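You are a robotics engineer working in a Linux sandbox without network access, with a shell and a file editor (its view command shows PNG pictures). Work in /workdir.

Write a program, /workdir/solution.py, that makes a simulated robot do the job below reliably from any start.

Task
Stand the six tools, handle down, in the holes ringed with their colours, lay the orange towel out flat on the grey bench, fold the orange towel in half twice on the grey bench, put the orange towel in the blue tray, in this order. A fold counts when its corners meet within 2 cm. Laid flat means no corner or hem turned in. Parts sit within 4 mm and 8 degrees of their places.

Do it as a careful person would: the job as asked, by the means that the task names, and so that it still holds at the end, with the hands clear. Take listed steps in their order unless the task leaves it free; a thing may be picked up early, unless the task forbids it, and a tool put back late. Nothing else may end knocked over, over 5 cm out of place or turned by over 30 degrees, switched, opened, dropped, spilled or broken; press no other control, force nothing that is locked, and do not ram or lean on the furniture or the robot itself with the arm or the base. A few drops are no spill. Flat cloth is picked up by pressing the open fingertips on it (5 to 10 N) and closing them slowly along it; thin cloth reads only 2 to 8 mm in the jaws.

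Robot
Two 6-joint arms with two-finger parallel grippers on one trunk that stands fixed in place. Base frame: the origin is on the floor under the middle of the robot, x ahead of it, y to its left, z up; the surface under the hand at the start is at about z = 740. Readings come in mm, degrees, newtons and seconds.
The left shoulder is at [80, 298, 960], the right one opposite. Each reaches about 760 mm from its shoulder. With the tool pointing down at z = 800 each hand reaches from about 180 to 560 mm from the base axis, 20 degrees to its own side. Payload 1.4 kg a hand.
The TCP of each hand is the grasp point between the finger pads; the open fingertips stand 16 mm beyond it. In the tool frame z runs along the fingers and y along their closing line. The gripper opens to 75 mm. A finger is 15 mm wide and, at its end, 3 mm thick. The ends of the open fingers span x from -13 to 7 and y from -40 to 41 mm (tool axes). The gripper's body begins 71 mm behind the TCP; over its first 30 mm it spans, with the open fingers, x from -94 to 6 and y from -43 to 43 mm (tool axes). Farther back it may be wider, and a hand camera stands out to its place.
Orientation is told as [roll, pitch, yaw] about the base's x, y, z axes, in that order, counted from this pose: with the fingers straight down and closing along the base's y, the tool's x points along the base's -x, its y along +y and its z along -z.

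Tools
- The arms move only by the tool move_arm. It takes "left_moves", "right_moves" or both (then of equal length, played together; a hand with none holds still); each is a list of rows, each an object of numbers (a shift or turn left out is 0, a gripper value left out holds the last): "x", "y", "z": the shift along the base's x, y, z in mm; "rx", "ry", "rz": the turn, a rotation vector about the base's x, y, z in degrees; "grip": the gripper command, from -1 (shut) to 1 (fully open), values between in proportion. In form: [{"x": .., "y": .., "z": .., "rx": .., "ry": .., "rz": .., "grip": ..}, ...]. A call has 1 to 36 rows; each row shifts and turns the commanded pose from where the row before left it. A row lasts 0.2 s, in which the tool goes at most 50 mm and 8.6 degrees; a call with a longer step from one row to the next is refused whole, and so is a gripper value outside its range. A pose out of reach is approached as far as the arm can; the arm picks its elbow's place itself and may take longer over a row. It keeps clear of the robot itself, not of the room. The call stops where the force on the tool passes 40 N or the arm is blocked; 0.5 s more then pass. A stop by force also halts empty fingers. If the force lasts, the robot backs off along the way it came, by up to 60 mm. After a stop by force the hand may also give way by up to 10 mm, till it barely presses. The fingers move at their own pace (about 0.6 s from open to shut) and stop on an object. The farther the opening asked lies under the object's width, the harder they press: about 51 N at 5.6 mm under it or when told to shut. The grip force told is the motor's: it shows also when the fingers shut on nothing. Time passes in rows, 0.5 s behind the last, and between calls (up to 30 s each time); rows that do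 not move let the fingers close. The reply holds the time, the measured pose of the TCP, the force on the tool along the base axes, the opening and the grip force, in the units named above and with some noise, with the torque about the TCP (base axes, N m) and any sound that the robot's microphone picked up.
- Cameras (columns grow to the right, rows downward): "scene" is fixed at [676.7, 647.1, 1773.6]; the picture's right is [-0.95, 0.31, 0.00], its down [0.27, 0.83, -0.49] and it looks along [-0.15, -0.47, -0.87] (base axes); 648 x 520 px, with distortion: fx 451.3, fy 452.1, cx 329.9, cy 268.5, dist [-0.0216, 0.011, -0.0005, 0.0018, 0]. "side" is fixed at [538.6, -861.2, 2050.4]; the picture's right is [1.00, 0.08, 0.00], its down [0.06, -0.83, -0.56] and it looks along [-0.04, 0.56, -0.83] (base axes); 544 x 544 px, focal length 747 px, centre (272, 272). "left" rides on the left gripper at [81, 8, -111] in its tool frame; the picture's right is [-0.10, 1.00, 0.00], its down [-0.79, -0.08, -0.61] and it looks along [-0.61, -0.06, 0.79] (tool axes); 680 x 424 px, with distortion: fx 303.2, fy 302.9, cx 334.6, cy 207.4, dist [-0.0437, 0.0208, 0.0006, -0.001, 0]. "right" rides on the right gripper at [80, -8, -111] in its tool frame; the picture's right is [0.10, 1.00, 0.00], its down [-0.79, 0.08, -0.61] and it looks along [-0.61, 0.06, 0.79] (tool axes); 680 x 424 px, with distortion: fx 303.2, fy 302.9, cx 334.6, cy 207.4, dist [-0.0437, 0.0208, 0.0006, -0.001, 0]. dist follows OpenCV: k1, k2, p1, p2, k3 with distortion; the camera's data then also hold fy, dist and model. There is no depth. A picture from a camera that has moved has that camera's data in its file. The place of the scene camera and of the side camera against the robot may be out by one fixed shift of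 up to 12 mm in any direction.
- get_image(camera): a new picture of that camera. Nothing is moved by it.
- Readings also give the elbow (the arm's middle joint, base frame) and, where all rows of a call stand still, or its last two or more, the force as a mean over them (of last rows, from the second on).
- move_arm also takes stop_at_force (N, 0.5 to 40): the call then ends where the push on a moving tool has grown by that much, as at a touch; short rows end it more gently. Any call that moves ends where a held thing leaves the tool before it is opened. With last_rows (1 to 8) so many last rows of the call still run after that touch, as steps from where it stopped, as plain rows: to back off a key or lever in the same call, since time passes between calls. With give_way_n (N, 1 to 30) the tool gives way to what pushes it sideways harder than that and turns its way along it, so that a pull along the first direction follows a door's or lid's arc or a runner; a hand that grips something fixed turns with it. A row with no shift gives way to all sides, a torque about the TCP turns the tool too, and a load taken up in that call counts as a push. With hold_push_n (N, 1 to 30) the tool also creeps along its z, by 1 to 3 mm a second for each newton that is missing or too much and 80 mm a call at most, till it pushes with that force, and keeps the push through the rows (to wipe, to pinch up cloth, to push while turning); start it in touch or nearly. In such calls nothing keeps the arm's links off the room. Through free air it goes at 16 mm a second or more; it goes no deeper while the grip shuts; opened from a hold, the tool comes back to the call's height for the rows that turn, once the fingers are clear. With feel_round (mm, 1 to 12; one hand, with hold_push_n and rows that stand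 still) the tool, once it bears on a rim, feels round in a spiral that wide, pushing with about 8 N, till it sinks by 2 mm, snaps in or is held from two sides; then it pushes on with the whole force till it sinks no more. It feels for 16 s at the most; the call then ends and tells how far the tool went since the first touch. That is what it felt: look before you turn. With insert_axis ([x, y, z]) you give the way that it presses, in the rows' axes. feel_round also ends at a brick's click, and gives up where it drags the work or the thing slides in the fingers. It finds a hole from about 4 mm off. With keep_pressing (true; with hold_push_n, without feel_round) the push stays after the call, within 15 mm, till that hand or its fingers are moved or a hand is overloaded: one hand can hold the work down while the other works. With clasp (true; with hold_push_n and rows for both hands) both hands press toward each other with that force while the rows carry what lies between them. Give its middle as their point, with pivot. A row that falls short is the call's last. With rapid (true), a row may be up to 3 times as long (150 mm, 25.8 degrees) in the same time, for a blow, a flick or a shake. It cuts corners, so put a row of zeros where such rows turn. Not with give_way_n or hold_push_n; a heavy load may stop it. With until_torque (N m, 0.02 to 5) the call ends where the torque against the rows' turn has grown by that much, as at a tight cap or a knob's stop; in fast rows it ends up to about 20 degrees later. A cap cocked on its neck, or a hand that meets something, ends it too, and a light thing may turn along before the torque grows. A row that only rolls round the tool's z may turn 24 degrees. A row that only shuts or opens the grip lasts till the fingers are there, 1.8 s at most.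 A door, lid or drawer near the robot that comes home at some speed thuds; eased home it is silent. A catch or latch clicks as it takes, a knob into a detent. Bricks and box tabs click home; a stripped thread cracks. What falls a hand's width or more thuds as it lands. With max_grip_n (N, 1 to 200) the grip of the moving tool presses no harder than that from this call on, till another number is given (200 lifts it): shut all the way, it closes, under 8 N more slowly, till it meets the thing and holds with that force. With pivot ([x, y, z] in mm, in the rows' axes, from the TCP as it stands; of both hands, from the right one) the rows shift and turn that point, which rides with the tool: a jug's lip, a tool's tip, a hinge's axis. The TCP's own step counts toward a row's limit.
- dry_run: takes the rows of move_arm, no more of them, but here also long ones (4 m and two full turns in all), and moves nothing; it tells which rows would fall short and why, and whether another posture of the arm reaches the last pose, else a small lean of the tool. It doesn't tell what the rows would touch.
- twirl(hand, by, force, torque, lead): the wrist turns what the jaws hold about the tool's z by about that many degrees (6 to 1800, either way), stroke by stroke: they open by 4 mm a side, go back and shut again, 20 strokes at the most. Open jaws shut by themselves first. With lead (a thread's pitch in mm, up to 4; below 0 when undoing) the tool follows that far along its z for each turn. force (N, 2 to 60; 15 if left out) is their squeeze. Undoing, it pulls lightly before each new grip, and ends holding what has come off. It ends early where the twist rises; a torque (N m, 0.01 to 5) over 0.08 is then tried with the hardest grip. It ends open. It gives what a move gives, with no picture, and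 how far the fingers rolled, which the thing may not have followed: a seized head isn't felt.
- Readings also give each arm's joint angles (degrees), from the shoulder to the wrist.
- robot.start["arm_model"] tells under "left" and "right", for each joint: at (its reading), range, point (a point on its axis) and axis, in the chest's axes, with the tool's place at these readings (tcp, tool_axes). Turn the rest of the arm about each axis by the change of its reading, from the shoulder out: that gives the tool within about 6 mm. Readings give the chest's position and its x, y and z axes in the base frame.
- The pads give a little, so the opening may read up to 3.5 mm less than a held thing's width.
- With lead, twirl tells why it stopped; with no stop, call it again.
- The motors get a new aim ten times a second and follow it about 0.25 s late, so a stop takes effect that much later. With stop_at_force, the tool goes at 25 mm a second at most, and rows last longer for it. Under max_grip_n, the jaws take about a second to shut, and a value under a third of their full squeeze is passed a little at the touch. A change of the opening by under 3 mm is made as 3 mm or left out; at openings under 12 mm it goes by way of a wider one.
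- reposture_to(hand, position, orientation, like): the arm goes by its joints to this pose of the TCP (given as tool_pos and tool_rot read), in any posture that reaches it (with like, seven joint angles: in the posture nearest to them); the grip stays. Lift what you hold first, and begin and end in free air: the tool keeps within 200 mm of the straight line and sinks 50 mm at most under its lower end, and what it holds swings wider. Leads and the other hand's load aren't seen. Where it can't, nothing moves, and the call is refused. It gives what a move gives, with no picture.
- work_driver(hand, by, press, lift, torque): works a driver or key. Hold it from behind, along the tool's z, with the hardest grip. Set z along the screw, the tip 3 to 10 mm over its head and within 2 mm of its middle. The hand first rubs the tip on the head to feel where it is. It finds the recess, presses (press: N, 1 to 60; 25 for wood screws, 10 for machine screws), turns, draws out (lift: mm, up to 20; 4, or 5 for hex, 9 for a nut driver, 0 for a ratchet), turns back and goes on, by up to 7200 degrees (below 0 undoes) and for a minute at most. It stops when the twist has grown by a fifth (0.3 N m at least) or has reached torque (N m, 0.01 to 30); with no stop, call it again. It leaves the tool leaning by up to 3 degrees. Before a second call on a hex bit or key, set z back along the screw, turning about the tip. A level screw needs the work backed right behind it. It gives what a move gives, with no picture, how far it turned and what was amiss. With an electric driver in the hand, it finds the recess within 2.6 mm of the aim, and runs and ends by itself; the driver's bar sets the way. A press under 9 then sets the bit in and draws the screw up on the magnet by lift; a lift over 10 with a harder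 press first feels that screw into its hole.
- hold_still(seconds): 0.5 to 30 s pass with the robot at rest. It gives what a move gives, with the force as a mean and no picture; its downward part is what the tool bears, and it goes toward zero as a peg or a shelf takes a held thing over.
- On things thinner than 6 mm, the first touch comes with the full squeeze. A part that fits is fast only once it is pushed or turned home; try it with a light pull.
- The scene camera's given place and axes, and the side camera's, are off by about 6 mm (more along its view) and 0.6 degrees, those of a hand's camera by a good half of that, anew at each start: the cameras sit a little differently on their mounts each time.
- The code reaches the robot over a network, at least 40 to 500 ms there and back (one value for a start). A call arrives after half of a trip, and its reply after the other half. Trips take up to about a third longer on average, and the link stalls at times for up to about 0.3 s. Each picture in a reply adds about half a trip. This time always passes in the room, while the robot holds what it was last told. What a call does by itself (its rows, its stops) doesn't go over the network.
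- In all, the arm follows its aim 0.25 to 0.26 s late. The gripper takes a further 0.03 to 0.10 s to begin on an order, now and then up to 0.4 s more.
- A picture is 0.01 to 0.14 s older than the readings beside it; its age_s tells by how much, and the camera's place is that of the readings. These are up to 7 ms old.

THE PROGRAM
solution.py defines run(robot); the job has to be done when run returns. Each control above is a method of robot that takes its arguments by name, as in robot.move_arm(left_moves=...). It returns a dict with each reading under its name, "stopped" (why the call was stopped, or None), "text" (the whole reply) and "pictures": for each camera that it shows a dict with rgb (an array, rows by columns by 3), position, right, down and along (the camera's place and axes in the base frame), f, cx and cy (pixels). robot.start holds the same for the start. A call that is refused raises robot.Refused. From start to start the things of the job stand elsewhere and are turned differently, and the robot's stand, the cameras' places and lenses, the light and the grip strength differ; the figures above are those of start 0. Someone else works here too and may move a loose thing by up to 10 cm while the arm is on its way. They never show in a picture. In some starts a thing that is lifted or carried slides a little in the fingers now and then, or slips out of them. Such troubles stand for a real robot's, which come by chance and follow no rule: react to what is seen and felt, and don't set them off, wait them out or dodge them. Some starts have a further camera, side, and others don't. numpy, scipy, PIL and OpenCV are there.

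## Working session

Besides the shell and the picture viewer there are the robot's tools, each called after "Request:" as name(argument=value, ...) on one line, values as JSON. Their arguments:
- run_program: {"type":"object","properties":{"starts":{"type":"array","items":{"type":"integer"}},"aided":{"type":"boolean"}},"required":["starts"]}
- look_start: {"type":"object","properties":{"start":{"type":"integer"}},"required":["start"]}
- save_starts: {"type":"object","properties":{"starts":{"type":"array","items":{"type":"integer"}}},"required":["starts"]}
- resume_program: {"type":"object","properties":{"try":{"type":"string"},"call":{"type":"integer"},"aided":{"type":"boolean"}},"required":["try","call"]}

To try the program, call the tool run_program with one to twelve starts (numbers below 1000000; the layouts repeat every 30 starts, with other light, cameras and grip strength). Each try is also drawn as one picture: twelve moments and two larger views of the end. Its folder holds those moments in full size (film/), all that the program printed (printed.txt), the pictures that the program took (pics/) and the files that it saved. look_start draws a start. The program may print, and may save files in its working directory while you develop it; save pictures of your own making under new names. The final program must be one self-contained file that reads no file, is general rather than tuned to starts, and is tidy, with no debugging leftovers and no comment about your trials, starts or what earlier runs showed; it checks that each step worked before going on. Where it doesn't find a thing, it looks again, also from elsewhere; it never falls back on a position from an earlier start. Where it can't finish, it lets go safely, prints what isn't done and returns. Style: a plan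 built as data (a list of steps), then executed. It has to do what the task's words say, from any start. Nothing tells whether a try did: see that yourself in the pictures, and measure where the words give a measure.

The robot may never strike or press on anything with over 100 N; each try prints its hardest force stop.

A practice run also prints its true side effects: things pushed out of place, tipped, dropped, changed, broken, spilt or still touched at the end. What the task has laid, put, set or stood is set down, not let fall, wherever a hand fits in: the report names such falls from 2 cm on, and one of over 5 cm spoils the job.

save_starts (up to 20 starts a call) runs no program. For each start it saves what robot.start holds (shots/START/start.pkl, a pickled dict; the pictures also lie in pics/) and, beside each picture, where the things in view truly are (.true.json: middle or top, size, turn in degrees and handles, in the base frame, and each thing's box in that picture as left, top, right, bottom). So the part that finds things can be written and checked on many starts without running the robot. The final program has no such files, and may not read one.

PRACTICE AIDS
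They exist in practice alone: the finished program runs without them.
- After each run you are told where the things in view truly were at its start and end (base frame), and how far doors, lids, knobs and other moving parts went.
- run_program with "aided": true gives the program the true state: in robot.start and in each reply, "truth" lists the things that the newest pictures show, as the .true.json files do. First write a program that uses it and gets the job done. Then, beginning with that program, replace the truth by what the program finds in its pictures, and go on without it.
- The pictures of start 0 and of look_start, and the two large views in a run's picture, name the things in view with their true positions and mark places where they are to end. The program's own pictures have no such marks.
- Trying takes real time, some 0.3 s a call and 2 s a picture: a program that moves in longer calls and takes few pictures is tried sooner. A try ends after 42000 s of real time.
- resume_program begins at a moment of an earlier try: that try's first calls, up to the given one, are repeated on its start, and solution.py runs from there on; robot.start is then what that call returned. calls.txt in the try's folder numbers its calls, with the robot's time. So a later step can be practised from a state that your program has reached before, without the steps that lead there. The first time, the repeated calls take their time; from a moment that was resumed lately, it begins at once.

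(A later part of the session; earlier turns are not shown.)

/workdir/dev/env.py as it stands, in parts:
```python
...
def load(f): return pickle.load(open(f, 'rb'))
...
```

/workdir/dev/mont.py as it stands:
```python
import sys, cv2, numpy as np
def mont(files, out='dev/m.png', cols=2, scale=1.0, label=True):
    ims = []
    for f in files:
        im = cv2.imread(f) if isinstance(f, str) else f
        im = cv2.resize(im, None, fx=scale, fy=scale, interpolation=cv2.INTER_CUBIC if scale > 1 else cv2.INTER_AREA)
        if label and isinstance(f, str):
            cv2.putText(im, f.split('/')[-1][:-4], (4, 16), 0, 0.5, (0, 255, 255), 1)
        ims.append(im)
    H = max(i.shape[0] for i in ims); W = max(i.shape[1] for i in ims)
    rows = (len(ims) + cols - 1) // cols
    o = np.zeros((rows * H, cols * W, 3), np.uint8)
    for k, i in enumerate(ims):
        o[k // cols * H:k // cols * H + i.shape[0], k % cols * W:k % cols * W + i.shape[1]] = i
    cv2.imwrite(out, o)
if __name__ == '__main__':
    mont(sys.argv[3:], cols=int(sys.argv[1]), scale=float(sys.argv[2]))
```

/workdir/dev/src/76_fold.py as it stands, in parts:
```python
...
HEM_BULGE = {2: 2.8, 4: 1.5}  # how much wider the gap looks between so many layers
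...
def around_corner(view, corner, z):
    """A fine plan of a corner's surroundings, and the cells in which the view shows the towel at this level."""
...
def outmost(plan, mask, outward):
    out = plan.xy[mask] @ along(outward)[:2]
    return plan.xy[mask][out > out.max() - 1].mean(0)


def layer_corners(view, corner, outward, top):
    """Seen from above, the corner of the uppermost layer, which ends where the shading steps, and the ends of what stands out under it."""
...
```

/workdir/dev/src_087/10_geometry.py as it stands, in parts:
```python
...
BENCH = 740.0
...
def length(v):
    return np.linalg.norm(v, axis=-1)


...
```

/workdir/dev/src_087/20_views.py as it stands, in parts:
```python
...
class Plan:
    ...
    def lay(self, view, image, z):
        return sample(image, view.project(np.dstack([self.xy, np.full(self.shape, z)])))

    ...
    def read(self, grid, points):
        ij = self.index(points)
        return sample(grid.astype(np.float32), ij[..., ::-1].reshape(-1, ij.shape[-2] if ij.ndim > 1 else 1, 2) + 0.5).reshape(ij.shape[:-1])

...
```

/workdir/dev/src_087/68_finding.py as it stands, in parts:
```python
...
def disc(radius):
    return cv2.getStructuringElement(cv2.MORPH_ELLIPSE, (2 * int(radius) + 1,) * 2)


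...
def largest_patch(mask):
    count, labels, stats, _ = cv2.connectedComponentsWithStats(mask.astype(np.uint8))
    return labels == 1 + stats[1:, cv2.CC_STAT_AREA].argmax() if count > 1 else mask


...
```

```bash
cd /workdir; for s in 270 273 281 283; do echo == $s; grep -h 'PEER\|GAPS\|DONE\|RELAY\| TURN' runs/088_start$s/log.txt | cut -c1-260; done
```

```text
== 270
 317.6 #150 DONE lay the towel flat open 1.0 top 765.0 pairs [294. 481. 414. 377. 503. 293.] by height [[0, 0, 743], [379, -296, 743], [414, -5, 743], [2, -294, 751]] tray ([512.0, -376.0, 755.0], -89.0) | [[0.0,0.0,0.0],[0.0,0.0,0.0],[0.0,0.0,0.0],[0.0,0.0,0.
 367.0 #176   PEER 22 right 740.0 2 22.16 [[-9.0, -19.0], [-8.0, -18.0], [2.0, 0.0]] | [[511.0,104.0,743.0],[511.0,112.0,750.0],[518.0,-189.0,743.0],[526.0,-171.0,746.0]]
 374.9 #178   PEER 23 left 740.0 2 5.11 [[-4.0, -3.0], [-2.0, -2.0], [-1.0, 0.0]] | [[511.0,104.0,743.0],[511.0,112.0,750.0],[518.0,-189.0,743.0],[526.0,-171.0,746.0]]
 374.9 #178   GAPS [19.4  2.3] | [[511.0,104.0,743.0],[511.0,112.0,750.0],[518.0,-189.0,743.0],[526.0,-171.0,746.0]]
 374.9 #178 DONE fold the towel in half open 0.52 top 761.0 pairs [283. 301.   8.  20. 275. 293.] by height [[0, 0, 743], [7, -293, 743], [15, -275, 746], [0, 8, 750]] tray ([512.0, -376.0, 755.0], -89.0) | [[511.0,104.0,743.0],[511.0,112.0,750.0],[518.0,-189.
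 374.9 #178 RELAY 2 2 mid iron 2.7 [-0.2 -3. ] [-8.5 -8. ] | [[511.0,104.0,743.0],[511.0,112.0,750.0],[518.0,-189.0,743.0],[526.0,-171.0,746.0]]
 422.1 #200 RDONE | [[524.0,112.0,743.0],[525.0,114.0,748.0],[521.0,-183.0,743.0],[516.0,-172.0,749.0]]
 422.1 #200 RELAY 2 1 skim up 2.7 [4.1 8. ] | [[524.0,112.0,743.0],[525.0,114.0,748.0],[521.0,-183.0,743.0],[516.0,-172.0,749.0]]
 450.8 #215 RDONE | [[524.0,112.0,743.0],[525.0,114.0,748.0],[520.0,-180.0,743.0],[524.0,-163.0,746.0]]
 450.8 #215 RELAY 2 1 low up 2.7 [-4.4 -9. ] | [[524.0,112.0,743.0],[525.0,114.0,748.0],[520.0,-180.0,743.0],[524.0,-163.0,746.0]]
 478.4 #229 RDONE | [[524.0,111.0,743.0],[526.0,113.0,748.0],[520.0,-181.0,743.0],[522.0,-174.0,748.0]]
 478.4 #229 RELAY 2 1 skim iron 2.7 [-2.7  7. ] | [[524.0,111.0,743.0],[526.0,113.0,748.0],[520.0,-181.0,743.0],[522.0,-174.0,748.0]]
 517.2 #249 RDONE | [[525.0,108.0,743.0],[527.0,111.0,748.0],[526.0,-189.0,743.0],[527.0,-172.0,749.0]]
 530.2 #256   PEER 25 right 740.0 2 19.06 [[-4.0, -19.0], [-2.0, -18.0], [-2.0, -17.0]] | [[525.0,108.0,743.0],[527.0,111.0,748.0],[526.0,-189.0,743.0],[527.0,-172.0,749.0]]
 537.9 #258   PEER 26 left 740.0 2 6.15 [[-5.0, -3.0], [-1.0, -2.0], [-0.0, -1.0]] | [[525.0,108.0,743.0],[527.0,111.0,748.0],[526.0,-189.0,743.0],[527.0,-172.0,749.0]]
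 537.9 #258   GAPS [16.3  3.4] | [[525.0,108.0,743.0],[527.0,111.0,748.0],[526.0,-189.0,743.0],[527.0,-172.0,749.0]]
 537.9 #258   TURN -93.04 [  6.6 -10.2] 121.61 | [[525.0,108.0,743.0],[527.0,111.0,748.0],[526.0,-189.0,743.0],[527.0,-172.0,749.0]]
 572.6 #275 DONE turn the towel lengthwise open 0.51 top 760.0 pairs [281. 298.   3.  17. 279. 296.] by height [[0, 0, 743], [-296, 13, 743], [-279, 10, 748], [2, -2, 748]] tray ([512.0, -376.0, 755.0], -89.0) | [[563.0,-155.0,743.0],[565.0,-157.0,748.0],[267.
 624.0 #302   PEER 34 right 740.0 4 17.81 [[8.0, -4.0], [16.0, -0.0], [18.0, 2.0], [2.0, -4.0]] | [[485.0,-157.0,743.0],[489.0,-158.0,747.0],[484.0,-154.0,768.0],[497.0,-156.0,767.0]]
 624.0 #302   GAPS [16.3] | [[485.0,-157.0,743.0],[489.0,-158.0,747.0],[484.0,-154.0,768.0],[497.0,-156.0,767.0]]
 624.0 #302 DONE fold the towel in half again open 0.27 top 775.0 pairs [ 8.  6.  4. 13. 12.  3.] by height [[0, 0, 743], [4, -1, 747], [12, 1, 767], [-1, 3, 768]] tray ([512.0, -376.0, 755.0], -89.0) | [[485.0,-157.0,743.0],[489.0,-158.0,747.0],[484.0,-154.0,
 624.0 #302 RELAY 4 1 skim up -5.17 [ 6.  -0.5] | [[485.0,-157.0,743.0],[489.0,-158.0,747.0],[484.0,-154.0,768.0],[497.0,-156.0,767.0]]
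 647.2 #314 RDONE | [[486.0,-159.0,743.0],[490.0,-160.0,747.0],[484.0,-156.0,764.0],[498.0,-157.0,768.0]]
 657.6 #318   PEER 35 right 740.0 4 17.62 [[8.0, -5.0], [16.0, -1.0], [18.0, 1.0], [3.0, -5.0]] | [[486.0,-159.0,743.0],[490.0,-160.0,747.0],[484.0,-156.0,764.0],[498.0,-157.0,768.0]]
 657.6 #318 RELAY 4 1 mid up -5.17 [27.9 -2.5] | [[486.0,-159.0,743.0],[490.0,-160.0,747.0],[484.0,-156.0,764.0],[498.0,-157.0,768.0]]
 686.2 #332 RDONE | [[487.0,-159.0,743.0],[491.0,-160.0,747.0],[487.0,-157.0,763.0],[499.0,-159.0,766.0]]
 697.4 #336   PEER 36 right 740.0 4 18.24 [[12.0, -2.0], [16.0, 0.0], [18.0, 3.0], [4.0, -3.0]] | [[487.0,-159.0,743.0],[491.0,-160.0,747.0],[487.0,-157.0,763.0],[499.0,-159.0,766.0]]
 697.4 #336 RELAY 4 1 mid iron -5.17 [ 6.  -0.5] | [[487.0,-159.0,743.0],[491.0,-160.0,747.0],[487.0,-157.0,763.0],[499.0,-159.0,766.0]]
 727.1 #350 RDONE | [[487.0,-159.0,743.0],[491.0,-160.0,747.0],[484.0,-152.0,762.0],[497.0,-154.0,769.0]]
 737.5 #354   PEER 37 right 740.0 4 17.85 [[5.0, -6.0], [14.0, -0.0], [17.0, 4.0], [3.0, -7.0]] | [[487.0,-159.0,743.0],[491.0,-160.0,747.0],[484.0,-152.0,762.0],[497.0,-154.0,769.0]]
 737.5 #354 RELAY 4 1 skim iron -5.17 [ 6.  -0.5] | [[487.0,-159.0,743.0],[491.0,-160.0,747.0],[484.0,-152.0,762.0],[497.0,-154.0,769.0]]
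 764.3 #368 RDONE | [[487.0,-159.0,743.0],[491.0,-160.0,747.0],[486.0,-153.0,763.0],[497.0,-154.0,769.0]]
 774.7 #372   PEER 38 right 740.0 4 19.52 [[6.0, -3.0], [15.0, 3.0], [18.0, 7.0], [5.0, -4.0]] | [[487.0,-159.0,743.0],[491.0,-160.0,747.0],[486.0,-153.0,763.0],[497.0,-154.0,769.0]]
 842.2 #403   PEER 44 right 744.0 4 18.03 [[13.0, -1.0], [16.0, 1.0], [18.0, 4.0], [4.0, 6.0]] | [[423.0,-432.0,747.0],[419.0,-436.0,752.0],[421.0,-431.0,766.0],[423.0,-446.0,769.0]]
 842.2 #403 DONE put the towel in the tray open 0.27 top 773.0 pairs [11.  5.  6. 15. 14.  2.] by height [[0, 0, 747], [-4, -4, 752], [-2, 1, 766], [0, -14, 769]] tray ([512.0, -376.0, 755.0], -89.0) | [[423.0,-432.0,747.0],[419.0,-436.0,752.0],[421.0,-431.0,7
== 273
 288.2 #130 DONE lay the towel flat open 1.0 top 754.0 pairs [288. 496. 402. 406. 500. 295.] by height [[0, 0, 743], [7, -295, 743], [-402, -14, 749], [-399, -302, 754]] tray ([564.0, -375.0, 755.0], -92.0) | [[0.0,0.0,0.0],[0.0,0.0,0.0],[0.0,0.0,0.0],[0.0,0.0
 342.4 #157   PEER 19 right 740.0 2 26.0 [[-14.0, -20.0], [-13.0, -19.0], [2.0, 0.0]] | [[494.0,82.0,743.0],[494.0,92.0,748.0],[483.0,-213.0,743.0],[496.0,-193.0,743.0]]
 350.5 #159   PEER 20 left 740.0 2 4.55 [[-2.0, -4.0], [-0.0, -3.0], [1.0, -1.0]] | [[494.0,82.0,743.0],[494.0,92.0,748.0],[483.0,-213.0,743.0],[496.0,-193.0,743.0]]
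 350.5 #159   GAPS [23.2  1.7] | [[494.0,82.0,743.0],[494.0,92.0,748.0],[483.0,-213.0,743.0],[496.0,-193.0,743.0]]
 350.5 #159 DONE fold the towel in half open 0.51 top 761.0 pairs [285. 305.  10.  24. 275. 295.] by height [[0, 0, 743], [-13, -20, 743], [-2, 275, 743], [-2, 285, 748]] tray ([564.0, -375.0, 755.0], -92.0) | [[494.0,82.0,743.0],[494.0,92.0,748.0],[483.0,-213
 350.5 #159 RELAY 2 2 mid iron 0.88 [-0.1 -5. ] [-13.2 -10. ] | [[494.0,82.0,743.0],[494.0,92.0,748.0],[483.0,-213.0,743.0],[496.0,-193.0,743.0]]
 412.8 #189 RDONE | [[506.0,88.0,743.0],[508.0,89.0,748.0],[491.0,-207.0,743.0],[490.0,-197.0,748.0]]
 412.8 #189 RELAY 2 1 skim up 0.88 [0.7 9. ] | [[506.0,88.0,743.0],[508.0,89.0,748.0],[491.0,-207.0,743.0],[490.0,-197.0,748.0]]
 443.9 #205 RDONE | [[506.0,88.0,743.0],[508.0,89.0,748.0],[490.0,-206.0,743.0],[498.0,-189.0,743.0]]
 443.9 #205 RELAY 2 2 low up 0.88 [-2.  2.] [-8.1 -9. ] | [[506.0,88.0,743.0],[508.0,89.0,748.0],[490.0,-206.0,743.0],[498.0,-189.0,743.0]]
 503.7 #232 RDONE | [[515.0,99.0,743.0],[523.0,100.0,747.0],[493.0,-191.0,743.0],[497.0,-183.0,748.0]]
 503.7 #232 RELAY 2 1 skim up 0.88 [-4.2  6. ] | [[515.0,99.0,743.0],[523.0,100.0,747.0],[493.0,-191.0,743.0],[497.0,-183.0,748.0]]
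 529.3 #244 RDONE | [[515.0,99.0,743.0],[523.0,100.0,747.0],[494.0,-190.0,743.0],[487.0,-179.0,749.0]]
 542.9 #251   PEER 22 right 740.0 2 12.36 [[0.0, -12.0], [2.0, -12.0], [2.0, -11.0]] | [[515.0,99.0,743.0],[523.0,100.0,747.0],[494.0,-190.0,743.0],[487.0,-179.0,749.0]]
 551.0 #253   PEER 23 left 740.0 2 6.98 [[-2.0, -4.0], [1.0, -2.0], [3.0, 2.0]] | [[515.0,99.0,743.0],[523.0,100.0,747.0],[494.0,-190.0,743.0],[487.0,-179.0,749.0]]
 551.0 #253   GAPS [9.6 4.2] | [[515.0,99.0,743.0],[523.0,100.0,747.0],[494.0,-190.0,743.0],[487.0,-179.0,749.0]]
 551.0 #253   TURN -91.25 [  0.2 -22.6] 119.9 | [[515.0,99.0,743.0],[523.0,100.0,747.0],[494.0,-190.0,743.0],[487.0,-179.0,749.0]]
 582.8 #267 DONE turn the towel lengthwise open 0.51 top 761.0 pairs [288. 298.   7.  10. 285. 296.] by height [[0, 0, 743], [-294, 30, 743], [2, -7, 747], [-284, 28, 748]] tray ([564.0, -375.0, 755.0], -92.0) | [[543.0,-163.0,743.0],[545.0,-170.0,747.0],[249.
 637.1 #294   PEER 31 right 740.0 4 19.1 [[11.0, -9.0], [16.0, -6.0], [19.0, -1.0], [8.0, 5.0]] | [[437.0,-175.0,743.0],[438.0,-183.0,747.0],[429.0,-179.0,768.0],[443.0,-189.0,762.0]]
 637.1 #294   GAPS [17.6] | [[437.0,-175.0,743.0],[438.0,-183.0,747.0],[429.0,-179.0,768.0],[443.0,-189.0,762.0]]
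 637.1 #294 DONE fold the towel in half again open 0.28 top 776.0 pairs [ 8. 10.  8. 17. 15.  9.] by height [[0, 0, 743], [1, -8, 747], [6, -14, 762], [-8, -4, 768]] tray ([564.0, -375.0, 755.0], -92.0) | [[437.0,-175.0,743.0],[438.0,-183.0,747.0],[429.0,-179.
 637.1 #294 RELAY 4 1 skim iron -15.81 [ 5.8 -1.6] | [[437.0,-175.0,743.0],[438.0,-183.0,747.0],[429.0,-179.0,768.0],[443.0,-189.0,762.0]]
 664.0 #307 RDONE | [[437.0,-176.0,743.0],[438.0,-184.0,747.0],[428.0,-185.0,765.0],[443.0,-190.0,762.0]]
 674.8 #311   PEER 32 right 740.0 4 20.36 [[15.0, -5.0], [18.0, -3.0], [20.0, 2.0], [10.0, 8.0]] | [[437.0,-176.0,743.0],[438.0,-184.0,747.0],[428.0,-185.0,765.0],[443.0,-190.0,762.0]]
 674.8 #311 RELAY 4 1 mid iron -15.81 [ 5.8 -1.6] | [[437.0,-176.0,743.0],[438.0,-184.0,747.0],[428.0,-185.0,765.0],[443.0,-190.0,762.0]]
 701.7 #322 RDONE | [[438.0,-177.0,743.0],[439.0,-184.0,747.0],[422.0,-187.0,760.0],[444.0,-190.0,762.0]]
 712.5 #326   PEER 33 right 740.0 4 24.87 [[19.0, -1.0], [23.0, 0.0], [25.0, 4.0], [16.0, 11.0]] | [[438.0,-177.0,743.0],[439.0,-184.0,747.0],[422.0,-187.0,760.0],[444.0,-190.0,762.0]]
 712.5 #326 RELAY 4 1 skim iron -15.81 [15.4 -4.4] | [[438.0,-177.0,743.0],[439.0,-184.0,747.0],[422.0,-187.0,760.0],[444.0,-190.0,762.0]]
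 740.7 #340 RDONE | [[438.0,-177.0,743.0],[439.0,-184.0,747.0],[428.0,-187.0,760.0],[444.0,-190.0,762.0]]
 751.5 #344   PEER 34 right 740.0 4 23.84 [[16.0, -2.0], [20.0, -0.0], [23.0, 6.0], [12.0, 10.0]] | [[438.0,-177.0,743.0],[439.0,-184.0,747.0],[428.0,-187.0,760.0],[444.0,-190.0,762.0]]
 751.5 #344 RELAY 4 1 skim iron -15.81 [ 5.8 -1.6] | [[438.0,-177.0,743.0],[439.0,-184.0,747.0],[428.0,-187.0,760.0],[444.0,-190.0,762.0]]
 780.0 #358 RDONE | [[438.0,-176.0,743.0],[440.0,-183.0,747.0],[425.0,-187.0,760.0],[445.0,-189.0,762.0]]
 790.9 #362   PEER 35 right 740.0 4 26.19 [[19.0, 1.0], [23.0, 4.0], [25.0, 8.0], [14.0, 13.0]] | [[438.0,-176.0,743.0],[440.0,-183.0,747.0],[425.0,-187.0,760.0],[445.0,-189.0,762.0]]
 862.8 #394   PEER 41 right 744.0 4 20.58 [[14.0, 1.0], [15.0, 2.0], [18.0, 10.0], [9.0, 12.0]] | [[500.0,-438.0,747.0],[490.0,-437.0,750.0],[481.0,-422.0,762.0],[485.0,-442.0,762.0]]
 862.8 #394 DONE put the towel in the tray open 0.26 top 786.0 pairs [ 7. 17. 10. 20. 16. 25.] by height [[0, 0, 747], [-10, 1, 750], [-15, -4, 762], [-19, 16, 762]] tray ([564.0, -375.0, 755.0], -92.0) | [[500.0,-438.0,747.0],[490.0,-437.0,750.0],[481.0,-422.
== 281
 575.9 #260 DONE lay the towel flat open 1.0 top 751.0 pairs [294. 508. 409. 408. 495. 288.] by height [[0, 0, 743], [-408, 20, 743], [-388, 307, 743], [21, 293, 747]] tray ([577.0, -374.0, 755.0], -91.0) | [[0.0,0.0,0.0],[0.0,0.0,0.0],[0.0,0.0,0.0],[0.0,0.0,0
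 629.9 #288   PEER 34 right 740.0 2 20.55 [[4.0, -20.0], [5.0, -20.0], [7.0, -15.0]] | [[537.0,89.0,747.0],[519.0,97.0,757.0],[496.0,-202.0,743.0],[498.0,-180.0,755.0]]
 637.8 #290   PEER 35 left 740.0 2 29.74 [[-13.0, -20.0], [-11.0, -20.0], [-0.0, 7.0]] | [[537.0,89.0,747.0],[519.0,97.0,757.0],[496.0,-202.0,743.0],[498.0,-180.0,755.0]]
 637.8 #290   GAPS [17.8 26.9] | [[537.0,89.0,747.0],[519.0,97.0,757.0],[496.0,-202.0,743.0],[498.0,-180.0,755.0]]
 637.8 #290 DONE fold the towel in half open 0.53 top 760.0 pairs [294. 272.  20.  22. 300. 278.] by height [[0, 0, 743], [41, 291, 747], [2, 22, 755], [23, 299, 757]] tray ([577.0, -374.0, 755.0], -91.0) | [[537.0,89.0,747.0],[519.0,97.0,757.0],[496.0,-202.0,
 637.8 #290 RELAY 2 1 skim iron -4.04 [ -1.3 -12. ] | [[537.0,89.0,747.0],[519.0,97.0,757.0],[496.0,-202.0,743.0],[498.0,-180.0,755.0]]
 668.2 #304 RDONE | [[537.0,89.0,747.0],[519.0,97.0,757.0],[497.0,-200.0,743.0],[491.0,-182.0,761.0]]
 668.2 #304 RELAY 2 1 low iron -4.04 [7.3 1. ] | [[537.0,89.0,747.0],[519.0,97.0,757.0],[497.0,-200.0,743.0],[491.0,-182.0,761.0]]
 698.4 #319 RDONE | [[537.0,89.0,747.0],[519.0,97.0,757.0],[496.0,-200.0,743.0],[493.0,-180.0,764.0]]
 698.4 #319 RELAY 2 1 skim iron -4.04 [  3.6 -12. ] | [[537.0,89.0,747.0],[519.0,97.0,757.0],[496.0,-200.0,743.0],[493.0,-180.0,764.0]]
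 726.5 #333 RDONE | [[538.0,88.0,747.0],[520.0,95.0,757.0],[497.0,-201.0,743.0],[490.0,-188.0,762.0]]
 726.5 #333 RELAY 2 2 low iron -4.04 [18.6  2. ] [8. 1.] | [[538.0,88.0,747.0],[520.0,95.0,757.0],[497.0,-201.0,743.0],[490.0,-188.0,762.0]]
 766.5 #349 RDONE | [[550.0,95.0,746.0],[549.0,102.0,754.0],[502.0,-194.0,743.0],[513.0,-184.0,761.0]]
 778.8 #356   PEER 37 right 740.0 2 15.69 [[-6.0, -15.0], [-4.0, -14.0], [2.0, -2.0]] | [[550.0,95.0,746.0],[549.0,102.0,754.0],[502.0,-194.0,743.0],[513.0,-184.0,761.0]]
 786.8 #358   PEER 38 left 740.0 2 8.62 [[-8.0, -3.0], [-3.0, -2.0], [-1.0, 3.0]] | [[550.0,95.0,746.0],[549.0,102.0,754.0],[502.0,-194.0,743.0],[513.0,-184.0,761.0]]
 786.8 #358   GAPS [12.9  5.8] | [[550.0,95.0,746.0],[549.0,102.0,754.0],[502.0,-194.0,743.0],[513.0,-184.0,761.0]]
 786.8 #358   TURN -90.15 [-4.8 -2.9] 118.86 | [[550.0,95.0,746.0],[549.0,102.0,754.0],[502.0,-194.0,743.0],[513.0,-184.0,761.0]]
 818.8 #372 DONE turn the towel lengthwise open 0.51 top 761.0 pairs [291. 281.   6.  12. 297. 287.] by height [[0, 0, 743], [291, -15, 746], [297, -14, 755], [10, -6, 761]] tray ([577.0, -374.0, 755.0], -91.0) | [[557.0,-139.0,746.0],[563.0,-138.0,755.0],[266
 874.2 #401   PEER 46 right 740.0 4 31.33 [[29.0, -5.0], [31.0, -4.0], [31.0, -3.0], [15.0, -5.0]] | [[478.0,-125.0,743.0],[486.0,-125.0,749.0],[463.0,-116.0,773.0],[491.0,-126.0,754.0]]
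 874.2 #401   GAPS [29.8] | [[478.0,-125.0,743.0],[486.0,-125.0,749.0],[463.0,-116.0,773.0],[491.0,-126.0,754.0]]
 874.2 #401 DONE fold the towel in half again open 0.27 top 779.0 pairs [17. 13.  8. 30. 25.  5.] by height [[0, 0, 743], [8, 0, 749], [13, -1, 754], [-15, 9, 773]] tray ([577.0, -374.0, 755.0], -91.0) | [[478.0,-125.0,743.0],[486.0,-125.0,749.0],[463.0,-116.0
 874.2 #401 RELAY 4 1 mid iron -1.1 [28.  -0.5] | [[478.0,-125.0,743.0],[486.0,-125.0,749.0],[463.0,-116.0,773.0],[491.0,-126.0,754.0]]
 908.0 #417 RDONE | [[450.0,-162.0,743.0],[457.0,-164.0,749.0],[440.0,-158.0,772.0],[462.0,-166.0,754.0]]
 918.6 #421   PEER 47 right 740.0 4 19.43 [[15.0, -11.0], [16.0, -11.0], [17.0, -7.0], [3.0, -9.0]] | [[450.0,-162.0,743.0],[457.0,-164.0,749.0],[440.0,-158.0,772.0],[462.0,-166.0,754.0]]
 918.6 #421 RELAY 4 1 low up -1.1 [16.  -0.3] | [[450.0,-162.0,743.0],[457.0,-164.0,749.0],[440.0,-158.0,772.0],[462.0,-166.0,754.0]]
 947.5 #436 RDONE | [[449.0,-162.0,743.0],[456.0,-164.0,749.0],[441.0,-157.0,773.0],[461.0,-166.0,754.0]]
 958.0 #440   PEER 48 right 740.0 4 16.97 [[11.0, -12.0], [12.0, -12.0], [14.0, -7.0], [0.0, -10.0]] | [[449.0,-162.0,743.0],[456.0,-164.0,749.0],[441.0,-157.0,773.0],[461.0,-166.0,754.0]]
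 958.0 #440 RELAY 4 1 low up -1.1 [16.  -0.3] | [[449.0,-162.0,743.0],[456.0,-164.0,749.0],[441.0,-157.0,773.0],[461.0,-166.0,754.0]]
 985.2 #454 RDONE | [[448.0,-161.0,743.0],[455.0,-164.0,749.0],[441.0,-156.0,774.0],[460.0,-165.0,754.0]]
 995.8 #458   PEER 49 right 740.0 4 18.72 [[11.0, -15.0], [12.0, -14.0], [14.0, -9.0], [0.0, -12.0]] | [[448.0,-161.0,743.0],[455.0,-164.0,749.0],[441.0,-156.0,774.0],[460.0,-165.0,754.0]]
 995.8 #458 RELAY 4 1 low iron -1.1 [28.  -0.5] | [[448.0,-161.0,743.0],[455.0,-164.0,749.0],[441.0,-156.0,774.0],[460.0,-165.0,754.0]]
1025.5 #473 RDONE | [[448.0,-161.0,743.0],[455.0,-164.0,749.0],[442.0,-158.0,774.0],[460.0,-165.0,754.0]]
1036.0 #477   PEER 50 right 740.0 4 17.07 [[13.0, -11.0], [14.0, -10.0], [15.0, -5.0], [2.0, -8.0]] | [[448.0,-161.0,743.0],[455.0,-164.0,749.0],[442.0,-158.0,774.0],[460.0,-165.0,754.0]]
1106.0 #508   PEER 56 right 744.0 4 13.7 [[6.0, 3.0], [11.0, 4.0], [11.0, 5.0], [-2.0, 7.0]] | [[479.0,-439.0,747.0],[476.0,-443.0,752.0],[474.0,-432.0,775.0],[481.0,-451.0,755.0]]
1106.0 #508 DONE put the towel in the tray open 0.26 top 777.0 pairs [ 9. 12.  5. 20. 11.  9.] by height [[0, 0, 747], [-3, -4, 752], [2, -12, 755], [-5, 7, 775]] tray ([577.0, -374.0, 755.0], -91.0) | [[479.0,-439.0,747.0],[476.0,-443.0,752.0],[474.0,-432.0,7
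== 283
 328.8 #153 DONE lay the towel flat open 1.0 top 756.0 pairs [288. 504. 414. 406. 501. 294.] by height [[0, 0, 743], [412, -291, 743], [414, 3, 743], [6, -288, 756]] tray ([449.0, -343.0, 755.0], -89.0) | [[0.0,0.0,0.0],[0.0,0.0,0.0],[0.0,0.0,0.0],[0.0,0.0,0.0
 381.2 #179   PEER 22 right 740.0 2 4.47 [[-2.0, -0.0], [-0.0, 1.0], [1.0, 3.0]] | [[501.0,134.0,743.0],[501.0,144.0,750.0],[491.0,-159.0,743.0],[474.0,-90.0,748.0]]
 389.3 #181   PEER 23 left 740.0 2 6.93 [[-6.0, -3.0], [-3.0, -2.0], [-2.0, 2.0]] | [[501.0,134.0,743.0],[501.0,144.0,750.0],[491.0,-159.0,743.0],[474.0,-90.0,748.0]]
 389.3 #181   GAPS [1.7 4.1] | [[501.0,134.0,743.0],[501.0,144.0,750.0],[491.0,-159.0,743.0],[474.0,-90.0,748.0]]
 389.3 #181 DONE fold the towel in half open 0.51 top 783.0 pairs [236. 303.  10.  71. 226. 293.] by height [[0, 0, 743], [-10, -293, 743], [-27, -224, 748], [0, 10, 750]] tray ([449.0, -343.0, 755.0], -89.0) | [[501.0,134.0,743.0],[501.0,144.0,750.0],[491.0,-
 389.3 #181 RELAY 2 1 low up 0.01 [ 17. -59.] | [[501.0,134.0,743.0],[501.0,144.0,750.0],[491.0,-159.0,743.0],[474.0,-90.0,748.0]]
 421.1 #195 RDONE | [[521.0,88.0,743.0],[521.0,96.0,752.0],[510.0,-200.0,743.0],[507.0,-164.0,748.0]]
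 421.1 #195 RELAY 2 1 skim up 0.01 [  3. -17.] | [[521.0,88.0,743.0],[521.0,96.0,752.0],[510.0,-200.0,743.0],[507.0,-164.0,748.0]]
 450.5 #210 RDONE | [[530.0,72.0,743.0],[530.0,76.0,753.0],[520.0,-219.0,743.0],[539.0,-212.0,743.0]]
 450.5 #210 RELAY 2 1 skim iron 0.01 [-19.   1.] | [[530.0,72.0,743.0],[530.0,76.0,753.0],[520.0,-219.0,743.0],[539.0,-212.0,743.0]]
 480.0 #223 RDONE | [[533.0,66.0,743.0],[533.0,70.0,753.0],[506.0,-220.0,743.0],[526.0,-217.0,746.0]]
 480.0 #223 RELAY 2 2 low iron 0.01 [-0.  5.] [-20.  11.] | [[533.0,66.0,743.0],[533.0,70.0,753.0],[506.0,-220.0,743.0],[526.0,-217.0,746.0]]
 526.6 #239 RDONE | [[541.0,70.0,743.0],[539.0,73.0,753.0],[538.0,-226.0,743.0],[556.0,-213.0,747.0]]
 539.4 #246   PEER 25 right 740.0 2 25.4 [[-17.0, -15.0], [3.0, -1.0], [4.0, -0.0]] | [[541.0,70.0,743.0],[539.0,73.0,753.0],[538.0,-226.0,743.0],[556.0,-213.0,747.0]]
 547.4 #248   PEER 26 left 740.0 2 9.17 [[-8.0, -5.0], [-4.0, -2.0], [-2.0, 1.0]] | [[541.0,70.0,743.0],[539.0,73.0,753.0],[538.0,-226.0,743.0],[556.0,-213.0,747.0]]
 547.4 #248   GAPS [22.6  6.4] | [[541.0,70.0,743.0],[539.0,73.0,753.0],[538.0,-226.0,743.0],[556.0,-213.0,747.0]]
 547.4 #248   TURN -95.27 [-34.2  66.4] 123.74 | [[541.0,70.0,743.0],[539.0,73.0,753.0],[538.0,-226.0,743.0],[556.0,-213.0,747.0]]
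 583.9 #264 DONE turn the towel lengthwise open 0.51 top 759.0 pairs [287. 299.   3.  21. 284. 296.] by height [[0, 0, 743], [-295, 19, 743], [-284, 1, 745], [3, 1, 754]] tray ([444.0, -364.0, 755.0], -92.0) | [[555.0,-116.0,743.0],[558.0,-115.0,754.0],[260.0,
 638.2 #292   PEER 34 right 740.0 4 25.36 [[15.0, -20.0], [16.0, -19.0], [18.0, -17.0], [-0.0, -16.0]] | [[453.0,-118.0,743.0],[457.0,-115.0,748.0],[453.0,-102.0,771.0],[468.0,-125.0,757.0]]
 638.2 #292   GAPS [23.9] | [[453.0,-118.0,743.0],[457.0,-115.0,748.0],[453.0,-102.0,771.0],[468.0,-125.0,757.0]]
 638.2 #292 DONE fold the towel in half again open 0.27 top 782.0 pairs [15. 14.  5. 27. 17. 16.] by height [[0, 0, 743], [4, 3, 748], [15, -7, 757], [0, 16, 771]] tray ([444.0, -364.0, 755.0], -92.0) | [[453.0,-118.0,743.0],[457.0,-115.0,748.0],[453.0,-102.0,
 638.2 #292 RELAY 4 1 skim up -8.16 [27.7 -4. ] | [[453.0,-118.0,743.0],[457.0,-115.0,748.0],[453.0,-102.0,771.0],[468.0,-125.0,757.0]]
 666.1 #306 RDONE | [[453.0,-117.0,743.0],[457.0,-115.0,748.0],[475.0,-106.0,766.0],[467.0,-125.0,757.0]]
 676.7 #310   PEER 35 right 740.0 4 26.42 [[-5.0, -21.0], [-4.0, -21.0], [-2.0, -14.0], [-20.0, -17.0]] | [[453.0,-117.0,743.0],[457.0,-115.0,748.0],[475.0,-106.0,766.0],[467.0,-125.0,757.0]]
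 676.7 #310 RELAY 4 1 mid iron -8.16 [15.8 -2.3] | [[453.0,-117.0,743.0],[457.0,-115.0,748.0],[475.0,-106.0,766.0],[467.0,-125.0,757.0]]
 709.1 #325 RDONE | [[453.0,-118.0,743.0],[457.0,-116.0,748.0],[471.0,-109.0,763.0],[467.0,-126.0,755.0]]
 719.9 #329   PEER 36 right 740.0 4 20.1 [[-1.0, -15.0], [-0.0, -15.0], [1.0, -12.0], [-16.0, -12.0]] | [[453.0,-118.0,743.0],[457.0,-116.0,748.0],[471.0,-109.0,763.0],[467.0,-126.0,755.0]]
 719.9 #329 RELAY 4 1 low up -8.16 [27.7 -4. ] | [[453.0,-118.0,743.0],[457.0,-116.0,748.0],[471.0,-109.0,763.0],[467.0,-126.0,755.0]]
 761.1 #350 RDONE | [[453.0,-118.0,743.0],[457.0,-116.0,748.0],[489.0,-109.0,750.0],[467.0,-127.0,755.0]]
 771.8 #354   PEER 37 right 740.0 4 41.01 [[-19.0, -20.0], [-1.0, -4.0], [3.0, 3.0], [-34.0, -16.0]] | [[453.0,-118.0,743.0],[457.0,-116.0,748.0],[489.0,-109.0,750.0],[467.0,-127.0,755.0]]
 771.8 #354 RELAY 4 1 low up -8.16 [ 5.9 -0.9] | [[453.0,-118.0,743.0],[457.0,-116.0,748.0],[489.0,-109.0,750.0],[467.0,-127.0,755.0]]
 826.6 #380   PEER 38 right 740.0 4 12.72 [[-6.0, -9.0], [2.0, -3.0], [3.0, -1.0], [-8.0, -0.0]] | [[438.0,-107.0,743.0],[443.0,-106.0,748.0],[462.0,-110.0,754.0],[452.0,-116.0,752.0]]
 898.1 #411   PEER 44 right 744.0 4 22.99 [[-12.0, -10.0], [3.0, -1.0], [4.0, 0.0], [-19.0, 5.0]] | [[367.0,-414.0,747.0],[361.0,-417.0,752.0],[365.0,-438.0,758.0],[353.0,-423.0,761.0]]
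 898.1 #411 DONE put the towel in the tray open 0.25 top 785.0 pairs [10. 21.  7. 19. 17. 24.] by height [[0, 0, 747], [-6, -3, 752], [-2, -24, 758], [-14, -9, 761]] tray ([444.0, -364.0, 755.0], -92.0) | [[367.0,-414.0,747.0],[361.0,-417.0,752.0],[365.0,-438.
```

```bash
cd /workdir; ls runs | sed 's/_start.*//' | uniq | tail -12 | tr '\n' ' '; for r in 080 081 082 083 084 085 086 087 088; do echo -n "$r:$(ls runs/${r}_*/d*_peer.pkl 2>/dev/null | wc -l) "; done; cat dev/env.py; ls -t dev/*.py | head -30
```

```text
077 078 079 080 081 082 083 084 085 086 087 088 080:0 081:0 082:0 083:0 084:0 085:74 086:90 087:102 088:118 import glob, sys
sys.path.insert(0, '/workdir/dev')
for _f in sorted(glob.glob('/workdir/dev/src/[0-9]*.py')) + ['/workdir/dev/devlib.py']:
    exec(compile(open(_f).read(), _f, 'exec'))
ALIAS()
from mont import mont
def LOG(*a): print(*[round(float(x), 2) if isinstance(x, (float, np.floating)) else x for x in a])
def SAVE(name, image): pass
def DUMP(name, thing): pass
def load(f): return pickle.load(open(f, 'rb'))
import json
def picture_of(f):
    p = json.load(open(f[:-4] + '.json')); p['rgb'] = cv2.imread(f)[..., ::-1].copy(); return p
class Replay:
    "gives the pictures of a run in their order"
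    def __init__(self, run):
        self.start = load('/workdir/shots/%s/start.pkl' % run.split('start')[1])
        self.files = [f for f in sorted(glob.glob('/workdir/runs/%s/pics/*.png' % run)) if not os.path.basename(f).startswith('000')]
    def get_image(self, camera):
        f = self.files.pop(0); assert camera in os.path.basename(f), (f, camera)
        return {'pictures': {camera: picture_of(f)}}
def survey_views(run, n=14):
    r = Replay(run); rig = Rig(r); views = []
    while len(views) < n:
        name = os.path.basename(r.files[0])[:-4].split('_')[-1]
        if name == 'right' and len(views) > 4 and views[-1].name == 'left': break
        views.append(rig.look(name))
    return rig, views
class Fake:
    "a robot that goes exactly where it is told"
    Refused = Exception
    def __init__(self, scene): self.scene = scene
def fake(scene):
    rig = scene.rig
    def play(aims, grips=None, rest=0, **k):
        for a in aims:
            a.aim = aims[a][-1]; a.q = a.aim.copy()
            if grips and a in grips: a.width = max(grips[a][-1], 4)
        return True
    rig.play = play
    for a in rig.arms.values(): a.aims = lambda track: track
dev/x5.py
dev/g3.py
dev/t16.py
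dev/x4.py
dev/x3.py
dev/x2.py
dev/x1.py
dev/g2.py
dev/t15.py
dev/q5.py
dev/q4.py
dev/q3.py
dev/q1.py
dev/q2.py
dev/s5.py
dev/full.py
dev/g1.py
dev/p10.py
dev/p9.py
dev/p8.py
dev/p7.py
dev/p6.py
dev/p5.py
dev/p4.py
dev/p3.py
dev/p2.py
dev/p1.py
dev/s4.py
dev/t14.py
dev/w4.py
```

```bash
cd /workdir/dev; cat > y1.py <<'EOF'
exec(open('/workdir/dev/env.py').read())
out=[]
for f in sorted(glob.glob('/workdir/runs/08[5-8]_*/d*_peer.pkl')):
    d=load(f)
    try: (above,beside),corner,outward,floor,top,_,S=d
    except Exception as e: print(f,len(d)); continue
    layers=round((top-1-floor)/6)
    if above is None or not S.any(): continue
    try: plan,stack=around_corner(above,corner,top)
    except Failure: continue
    shading = plan.lay(above, np.log(above.rgb[..., :2].astype(np.float32).sum(2) + 10), top)
    fine, coarse = (np.dstack(np.gradient(cv2.GaussianBlur(shading, (0, 0), s), plan.cell)) for s in (1.6, 5.6))
    steps = length(fine - coarse)
    even = steps < max(3.5 * np.median(steps[stack]), 0.008)
    upper = largest_patch(cv2.morphologyEx((stack & even).astype(np.uint8), cv2.MORPH_OPEN, disc(12)) > 0)
    pts=layer_corners(above,corner,outward,top)
    if beside:
        try: pts.append(outmost(*around_corner(beside, pts[2], floor - 2), outward - 22))
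        except Failure: continue
    m=cdist(pts,pts).max()-HEM_BULGE[layers]
    if beside and length(pts[4]-pts[2])<3.5: m=99
    if layers==2:
        k=(0,1) if length(S[0,:2]-corner[:2])<length(S[2,:2]-corner[:2]) else (2,3)
        true=length(S[k[0],:2]-S[k[1],:2]); side='AB'[k[0]//2]; off=(S[k[1]]-S[k[0]])
    else:
        true=cdist(S[:,:2],S[:,:2]).max(); side='Q' if floor==BENCH else 'T'; off=S[2]-S[0]
    rgb=plan.lay(above,above.rgb.astype(np.float32),top) if 0 else np.dstack([plan.lay(above,above.rgb[...,c].astype(np.float32),top) for c in range(3)])
    out.append(dict(f=f,side=side,m=m,true=true,off=off,share=upper.sum()/stack.sum(),area=upper.sum()/4,pts=np.array(pts),S=S,outward=outward,rgb=rgb.astype(np.uint8),upper=upper,stack=stack,xy=plan.xy.astype(np.float32),corner=corner))
pickle.dump(out,open('/tmp/peers.pkl','wb'))
for side in 'ABQT':
    R=[o for o in out if o['side']==side]; print(side,len(R))
    for o in sorted(R,key=lambda o:o['m']):
        if o['m']<=20.5 and (o['true']>20 or o['share']<.55): print('  ',o['f'][14:],'m %.1f true %.1f'%(o['m'],o['true']),o['off'],'share %.2f area %d'%(o['share'],o['area']))
    print('  share pct',np.percentile([o['share']*100 for o in R if o['true']<=20],[0,5,25,50,100]))
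    for lo,hi in ((0,12),(12,15),(15,17),(17,18),(18,19),(19,20),(20,22),(22,25),(25,100)):
        T=np.array([o['true'] for o in R if lo<o['m']<=hi]); print('  m',lo,hi,len(T),'ok',(T<=20).sum(),np.sort(T).round().astype(int).tolist())
EOF
python3 y1.py
```

```text
/workdir/runs/085_start121/d040_peer.pkl 7
/workdir/runs/085_start121/d041_peer.pkl 7
/workdir/runs/085_start121/d049_peer.pkl 7
/workdir/runs/085_start121/d054_peer.pkl 7
/workdir/runs/085_start124/d038_peer.pkl 7
/workdir/runs/085_start124/d039_peer.pkl 7
/workdir/runs/085_start124/d047_peer.pkl 7
/workdir/runs/085_start124/d052_peer.pkl 7
/workdir/runs/085_start124/d087_peer.pkl 7
/workdir/runs/085_start124/d088_peer.pkl 7
/workdir/runs/085_start124/d096_peer.pkl 7
/workdir/runs/085_start124/d101_peer.pkl 7
/workdir/runs/085_start130/d043_peer.pkl 7
/workdir/runs/085_start130/d044_peer.pkl 7
/workdir/runs/085_start130/d052_peer.pkl 7
/workdir/runs/085_start130/d057_peer.pkl 7
/workdir/runs/085_start130/d091_peer.pkl 7
/workdir/runs/085_start130/d092_peer.pkl 7
/workdir/runs/085_start130/d100_peer.pkl 7
/workdir/runs/085_start130/d105_peer.pkl 7
/workdir/runs/085_start131/d039_peer.pkl 7
/workdir/runs/085_start131/d040_peer.pkl 7
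/workdir/runs/085_start131/d048_peer.pkl 7
/workdir/runs/085_start131/d053_peer.pkl 7
/workdir/runs/085_start131/d082_peer.pkl 7
/workdir/runs/085_start131/d083_peer.pkl 7
/workdir/runs/085_start131/d091_peer.pkl 7
/workdir/runs/085_start131/d096_peer.pkl 7
/workdir/runs/085_start132/d035_peer.pkl 7
/workdir/runs/085_start132/d036_peer.pkl 7
/workdir/runs/085_start132/d044_peer.pkl 7
/workdir/runs/085_start132/d049_peer.pkl 7
/workdir/runs/085_start132/d078_peer.pkl 7
/workdir/runs/085_start132/d079_peer.pkl 7
/workdir/runs/085_start132/d087_peer.pkl 7
/workdir/runs/085_start132/d092_peer.pkl 7
/workdir/runs/085_start133/d061_peer.pkl 7
/workdir/runs/085_start133/d062_peer.pkl 7
/workdir/runs/085_start133/d070_peer.pkl 7
/workdir/runs/085_start133/d075_peer.pkl 7
/workdir/runs/085_start134/d040_peer.pkl 7
/workdir/runs/085_start134/d041_peer.pkl 7
/workdir/runs/085_start134/d049_peer.pkl 7
/workdir/runs/085_start134/d054_peer.pkl 7
/workdir/runs/085_start134/d081_peer.pkl 7
/workdir/runs/085_start134/d082_peer.pkl 7
/workdir/runs/085_start134/d090_peer.pkl 7
/workdir/runs/085_start134/d095_peer.pkl 7
/workdir/runs/085_start136/d058_peer.pkl 7
/workdir/runs/085_start136/d059_peer.pkl 7
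/workdir/runs/085_start136/d067_peer.pkl 7
/workdir/runs/085_start136/d072_peer.pkl 7
/workdir/runs/085_start186/d044_peer.pkl 7
/workdir/runs/085_start186/d045_peer.pkl 7
/workdir/runs/085_start186/d053_peer.pkl 7
/workdir/runs/085_start186/d058_peer.pkl 7
/workdir/runs/085_start186/d091_peer.pkl 7
/workdir/runs/085_start186/d092_peer.pkl 7
/workdir/runs/085_start186/d100_peer.pkl 7
/workdir/runs/085_start186/d105_peer.pkl 7
/workdir/runs/085_start189/d061_peer.pkl 7
/workdir/runs/085_start189/d062_peer.pkl 7
/workdir/runs/085_start189/d092_peer.pkl 7
/workdir/runs/085_start189/d093_peer.pkl 7
/workdir/runs/085_start189/d101_peer.pkl 7
/workdir/runs/085_start189/d106_peer.pkl 7
/workdir/runs/085_start195/d049_peer.pkl 7
/workdir/runs/085_start195/d050_peer.pkl 7
/workdir/runs/085_start195/d059_peer.pkl 7
/workdir/runs/085_start195/d064_peer.pkl 7
/workdir/runs/085_start199/d057_peer.pkl 7
/workdir/runs/085_start199/d058_peer.pkl 7
/workdir/runs/085_start199/d066_peer.pkl 7
/workdir/runs/085_start199/d071_peer.pkl 7
A 99
  share pct [67.5 75.2 80.2 83.9 88.7]
  m 0 12 68 ok 68 [1, 2, 2, 3, 3, 4, 4, 4, 4, 4, 4, 4, 5, 5, 5, 5, 5, 6, 6, 6, 6, 6, 6, 7, 7, 7, 7, 7, 7, 8, 8, 8, 8, 8, 8, 9, 9, 9, 9, 9, 9, 9, 9, 9, 9, 10, 10, 10, 10, 11, 11, 12, 12, 12, 12, 12, 13, 13, 13, 13, 13, 14, 14, 15, 15, 17, 17, 17]
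  m 12 15 9 ok 9 [8, 11, 12, 13, 13, 13, 14, 14, 14]
  m 15 17 4 ok 4 [4, 9, 13, 15]
  m 17 18 1 ok 1 [16]
  m 18 19 0 ok 0 []
  m 19 20 1 ok 1 [17]
  m 20 22 2 ok 1 [18, 22]
  m 22 25 4 ok 2 [17, 20, 21, 22]
  m 25 100 9 ok 6 [17, 18, 18, 18, 20, 20, 22, 26, 52]
B 99
   088_start283/d022_peer.pkl m 1.7 true 71.1 [-17.  69.   5.] share 0.39 area 1523
   086_start226/d041_peer.pkl m 1.8 true 98.3 [-97.  16.  16.] share 0.43 area 1762
   087_start248/d086_peer.pkl m 7.3 true 13.0 [-11.   7.   6.] share 0.40 area 1654
   087_start247/d022_peer.pkl m 12.4 true 15.8 [-9. 13.  6.] share 0.51 area 2062
   086_start228/d102_peer.pkl m 13.1 true 18.0 [-6. 17.  0.] share 0.51 area 1989
   086_start213/d077_peer.pkl m 13.6 true 18.0 [ 1. 18.  7.] share 0.55 area 2137
   086_start217/d043_peer.pkl m 13.9 true 18.0 [-6. 17.  6.] share 0.53 area 2232
   086_start218/d069_peer.pkl m 15.4 true 20.2 [-11.  17.   7.] share 0.52 area 1904
   087_start247/d080_peer.pkl m 15.6 true 22.0 [-17.  14.   0.] share 0.41 area 1565
   086_start228/d140_peer.pkl m 15.8 true 21.4 [-4. 21.  6.] share 0.52 area 2220
   087_start242/d083_peer.pkl m 16.2 true 19.0 [-1. 19.  2.] share 0.51 area 1800
   086_start215/d089_peer.pkl m 16.7 true 20.6 [-5. 20. 17.] share 0.57 area 2426
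   087_start241/d022_peer.pkl m 16.9 true 20.6 [13. 16. 11.] share 0.66 area 2282
   086_start210/d168_peer.pkl m 17.2 true 19.1 [-2. 19.  5.] share 0.50 area 2170
   088_start275/d046_peer.pkl m 17.6 true 19.3 [ 7. 18. 13.] share 0.55 area 1982
   088_start279/d048_peer.pkl m 17.6 true 23.5 [-5. 23.  0.] share 0.47 area 1845
   088_start281/d034_peer.pkl m 17.8 true 22.1 [ 2. 22. 12.] share 0.46 area 1810
   087_start247/d054_peer.pkl m 17.9 true 21.0 [ 9. 19. 12.] share 0.57 area 2199
   087_start254/d055_peer.pkl m 18.2 true 19.2 [-3. 19.  7.] share 0.47 area 1741
   087_start245/d086_peer.pkl m 18.4 true 41.8 [ 8. 41.  4.] share 0.56 area 2104
   088_start279/d045_peer.pkl m 18.6 true 24.3 [-4. 24.  0.] share 0.43 area 1752
   087_start251/d071_peer.pkl m 18.9 true 22.0 [ 0. 22. 23.] share 0.54 area 2061
   087_start248/d055_peer.pkl m 19.0 true 19.7 [-8. 18.  5.] share 0.53 area 2266
   087_start249/d076_peer.pkl m 19.1 true 21.9 [-15.  16.  20.] share 0.53 area 2316
   087_start248/d040_peer.pkl m 19.2 true 21.1 [-2. 21. 19.] share 0.56 area 1890
   086_start210/d129_peer.pkl m 19.4 true 45.1 [-44.  10.   0.] share 0.30 area 1233
   087_start255/d024_peer.pkl m 19.7 true 22.0 [-1. 22. 24.] share 0.43 area 1341
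   087_start240/d038_peer.pkl m 20.3 true 24.0 [-17.  17.   9.] share 0.38 area 1627
  share pct [39.7 50.4 58.2 63.5 77.9]
  m 0 12 13 ok 11 [8, 10, 10, 10, 11, 12, 13, 13, 14, 14, 17, 71, 98]
  m 12 15 15 ok 15 [11, 12, 13, 13, 14, 14, 15, 15, 16, 16, 16, 17, 18, 18, 18]
  m 15 17 14 ok 9 [11, 14, 14, 15, 16, 16, 17, 18, 19, 20, 21, 21, 21, 22]
  m 17 18 7 ok 4 [16, 18, 19, 19, 21, 22, 24]
  m 18 19 11 ok 8 [16, 17, 17, 17, 19, 19, 20, 20, 22, 24, 42]
  m 19 20 8 ok 4 [16, 20, 20, 20, 21, 22, 22, 45]
  m 20 22 14 ok 3 [17, 19, 19, 21, 21, 21, 22, 22, 22, 22, 22, 23, 24, 24]
  m 22 25 13 ok 1 [20, 21, 22, 22, 22, 22, 22, 22, 23, 23, 24, 24, 26]
  m 25 100 4 ok 0 [22, 26, 34, 34]
Q 85
   088_start283/d038_peer.pkl m 11.2 true 24.2 [24. -3. 11.] share 0.73 area 3757
   087_start245/d095_peer.pkl m 13.8 true 26.0 [-6. -6. 26.] share 0.68 area 2860
   088_start281/d048_peer.pkl m 15.5 true 21.9 [-8.  5. 30.] share 0.52 area 1983
   086_start212/d062_peer.pkl m 17.1 true 21.1 [-21.  -2.  28.] share 0.61 area 1937
   088_start272/d036_peer.pkl m 17.2 true 20.1 [ 9. 18. 29.] share 0.70 area 3234
   088_start281/d049_peer.pkl m 17.2 true 21.0 [-7.  5. 31.] share 0.53 area 2015
   088_start273/d031_peer.pkl m 17.6 true 17.2 [-8. -4. 25.] share 0.54 area 2067
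   088_start281/d047_peer.pkl m 17.9 true 23.4 [-10.   4.  29.] share 0.51 area 1970
   088_start277/d035_peer.pkl m 18.4 true 20.2 [-12.   7.  22.] share 0.51 area 2044
   088_start283/d036_peer.pkl m 18.6 true 20.1 [18.  9. 20.] share 0.69 area 3407
   088_start272/d034_peer.pkl m 18.9 true 20.0 [-1.  7. 37.] share 0.64 area 3073
   088_start272/d032_peer.pkl m 20.1 true 24.0 [ 4. 18. 28.] share 0.42 area 1782
  share pct [53.6 56.  60.8 64.  80.5]
  m 0 12 7 ok 6 [9, 11, 13, 13, 13, 13, 24]
  m 12 15 10 ok 9 [12, 13, 13, 14, 14, 14, 16, 17, 19, 26]
  m 15 17 14 ok 13 [12, 12, 13, 13, 14, 14, 15, 16, 17, 17, 19, 19, 19, 22]
  m 17 18 8 ok 4 [17, 17, 18, 19, 20, 21, 21, 23]
  m 18 19 8 ok 5 [11, 16, 17, 19, 19, 20, 20, 20]
  m 19 20 0 ok 0 []
  m 20 22 7 ok 4 [19, 20, 20, 20, 20, 23, 24]
  m 22 25 13 ok 2 [16, 18, 20, 21, 22, 22, 22, 23, 23, 24, 25, 26, 27]
  m 25 100 18 ok 3 [9, 18, 19, 20, 25, 25, 25, 26, 26, 26, 27, 29, 30, 37, 38, 39, 42, 50]
T 27
   087_start243/d048_peer.pkl m 5.8 true 20.1 [-18.   9.  26.] share 0.72 area 2703
   088_start281/d056_peer.pkl m 12.2 true 20.2 [-5.  7. 28.] share 0.70 area 2389
   086_start212/d067_peer.pkl m 13.7 true 26.6 [-22.  15.  24.] share 0.60 area 2155
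   087_start247/d094_peer.pkl m 16.8 true 22.4 [-9. -7. 44.] share 0.57 area 1651
   088_start273/d041_peer.pkl m 19.1 true 24.8 [-19.  16.  15.] share 0.70 area 2635
  share pct [53.  56.  66.3 68.3 77.4]
  m 0 12 4 ok 3 [12, 15, 15, 20]
  m 12 15 5 ok 3 [11, 13, 14, 20, 27]
  m 15 17 5 ok 4 [11, 15, 16, 20, 22]
  m 17 18 0 ok 0 []
  m 18 19 1 ok 1 [17]
  m 19 20 3 ok 2 [18, 20, 25]
  m 20 22 1 ok 0 [24]
  m 22 25 2 ok 1 [17, 22]
  m 25 100 6 ok 0 [23, 24, 24, 26, 30, 48]
```

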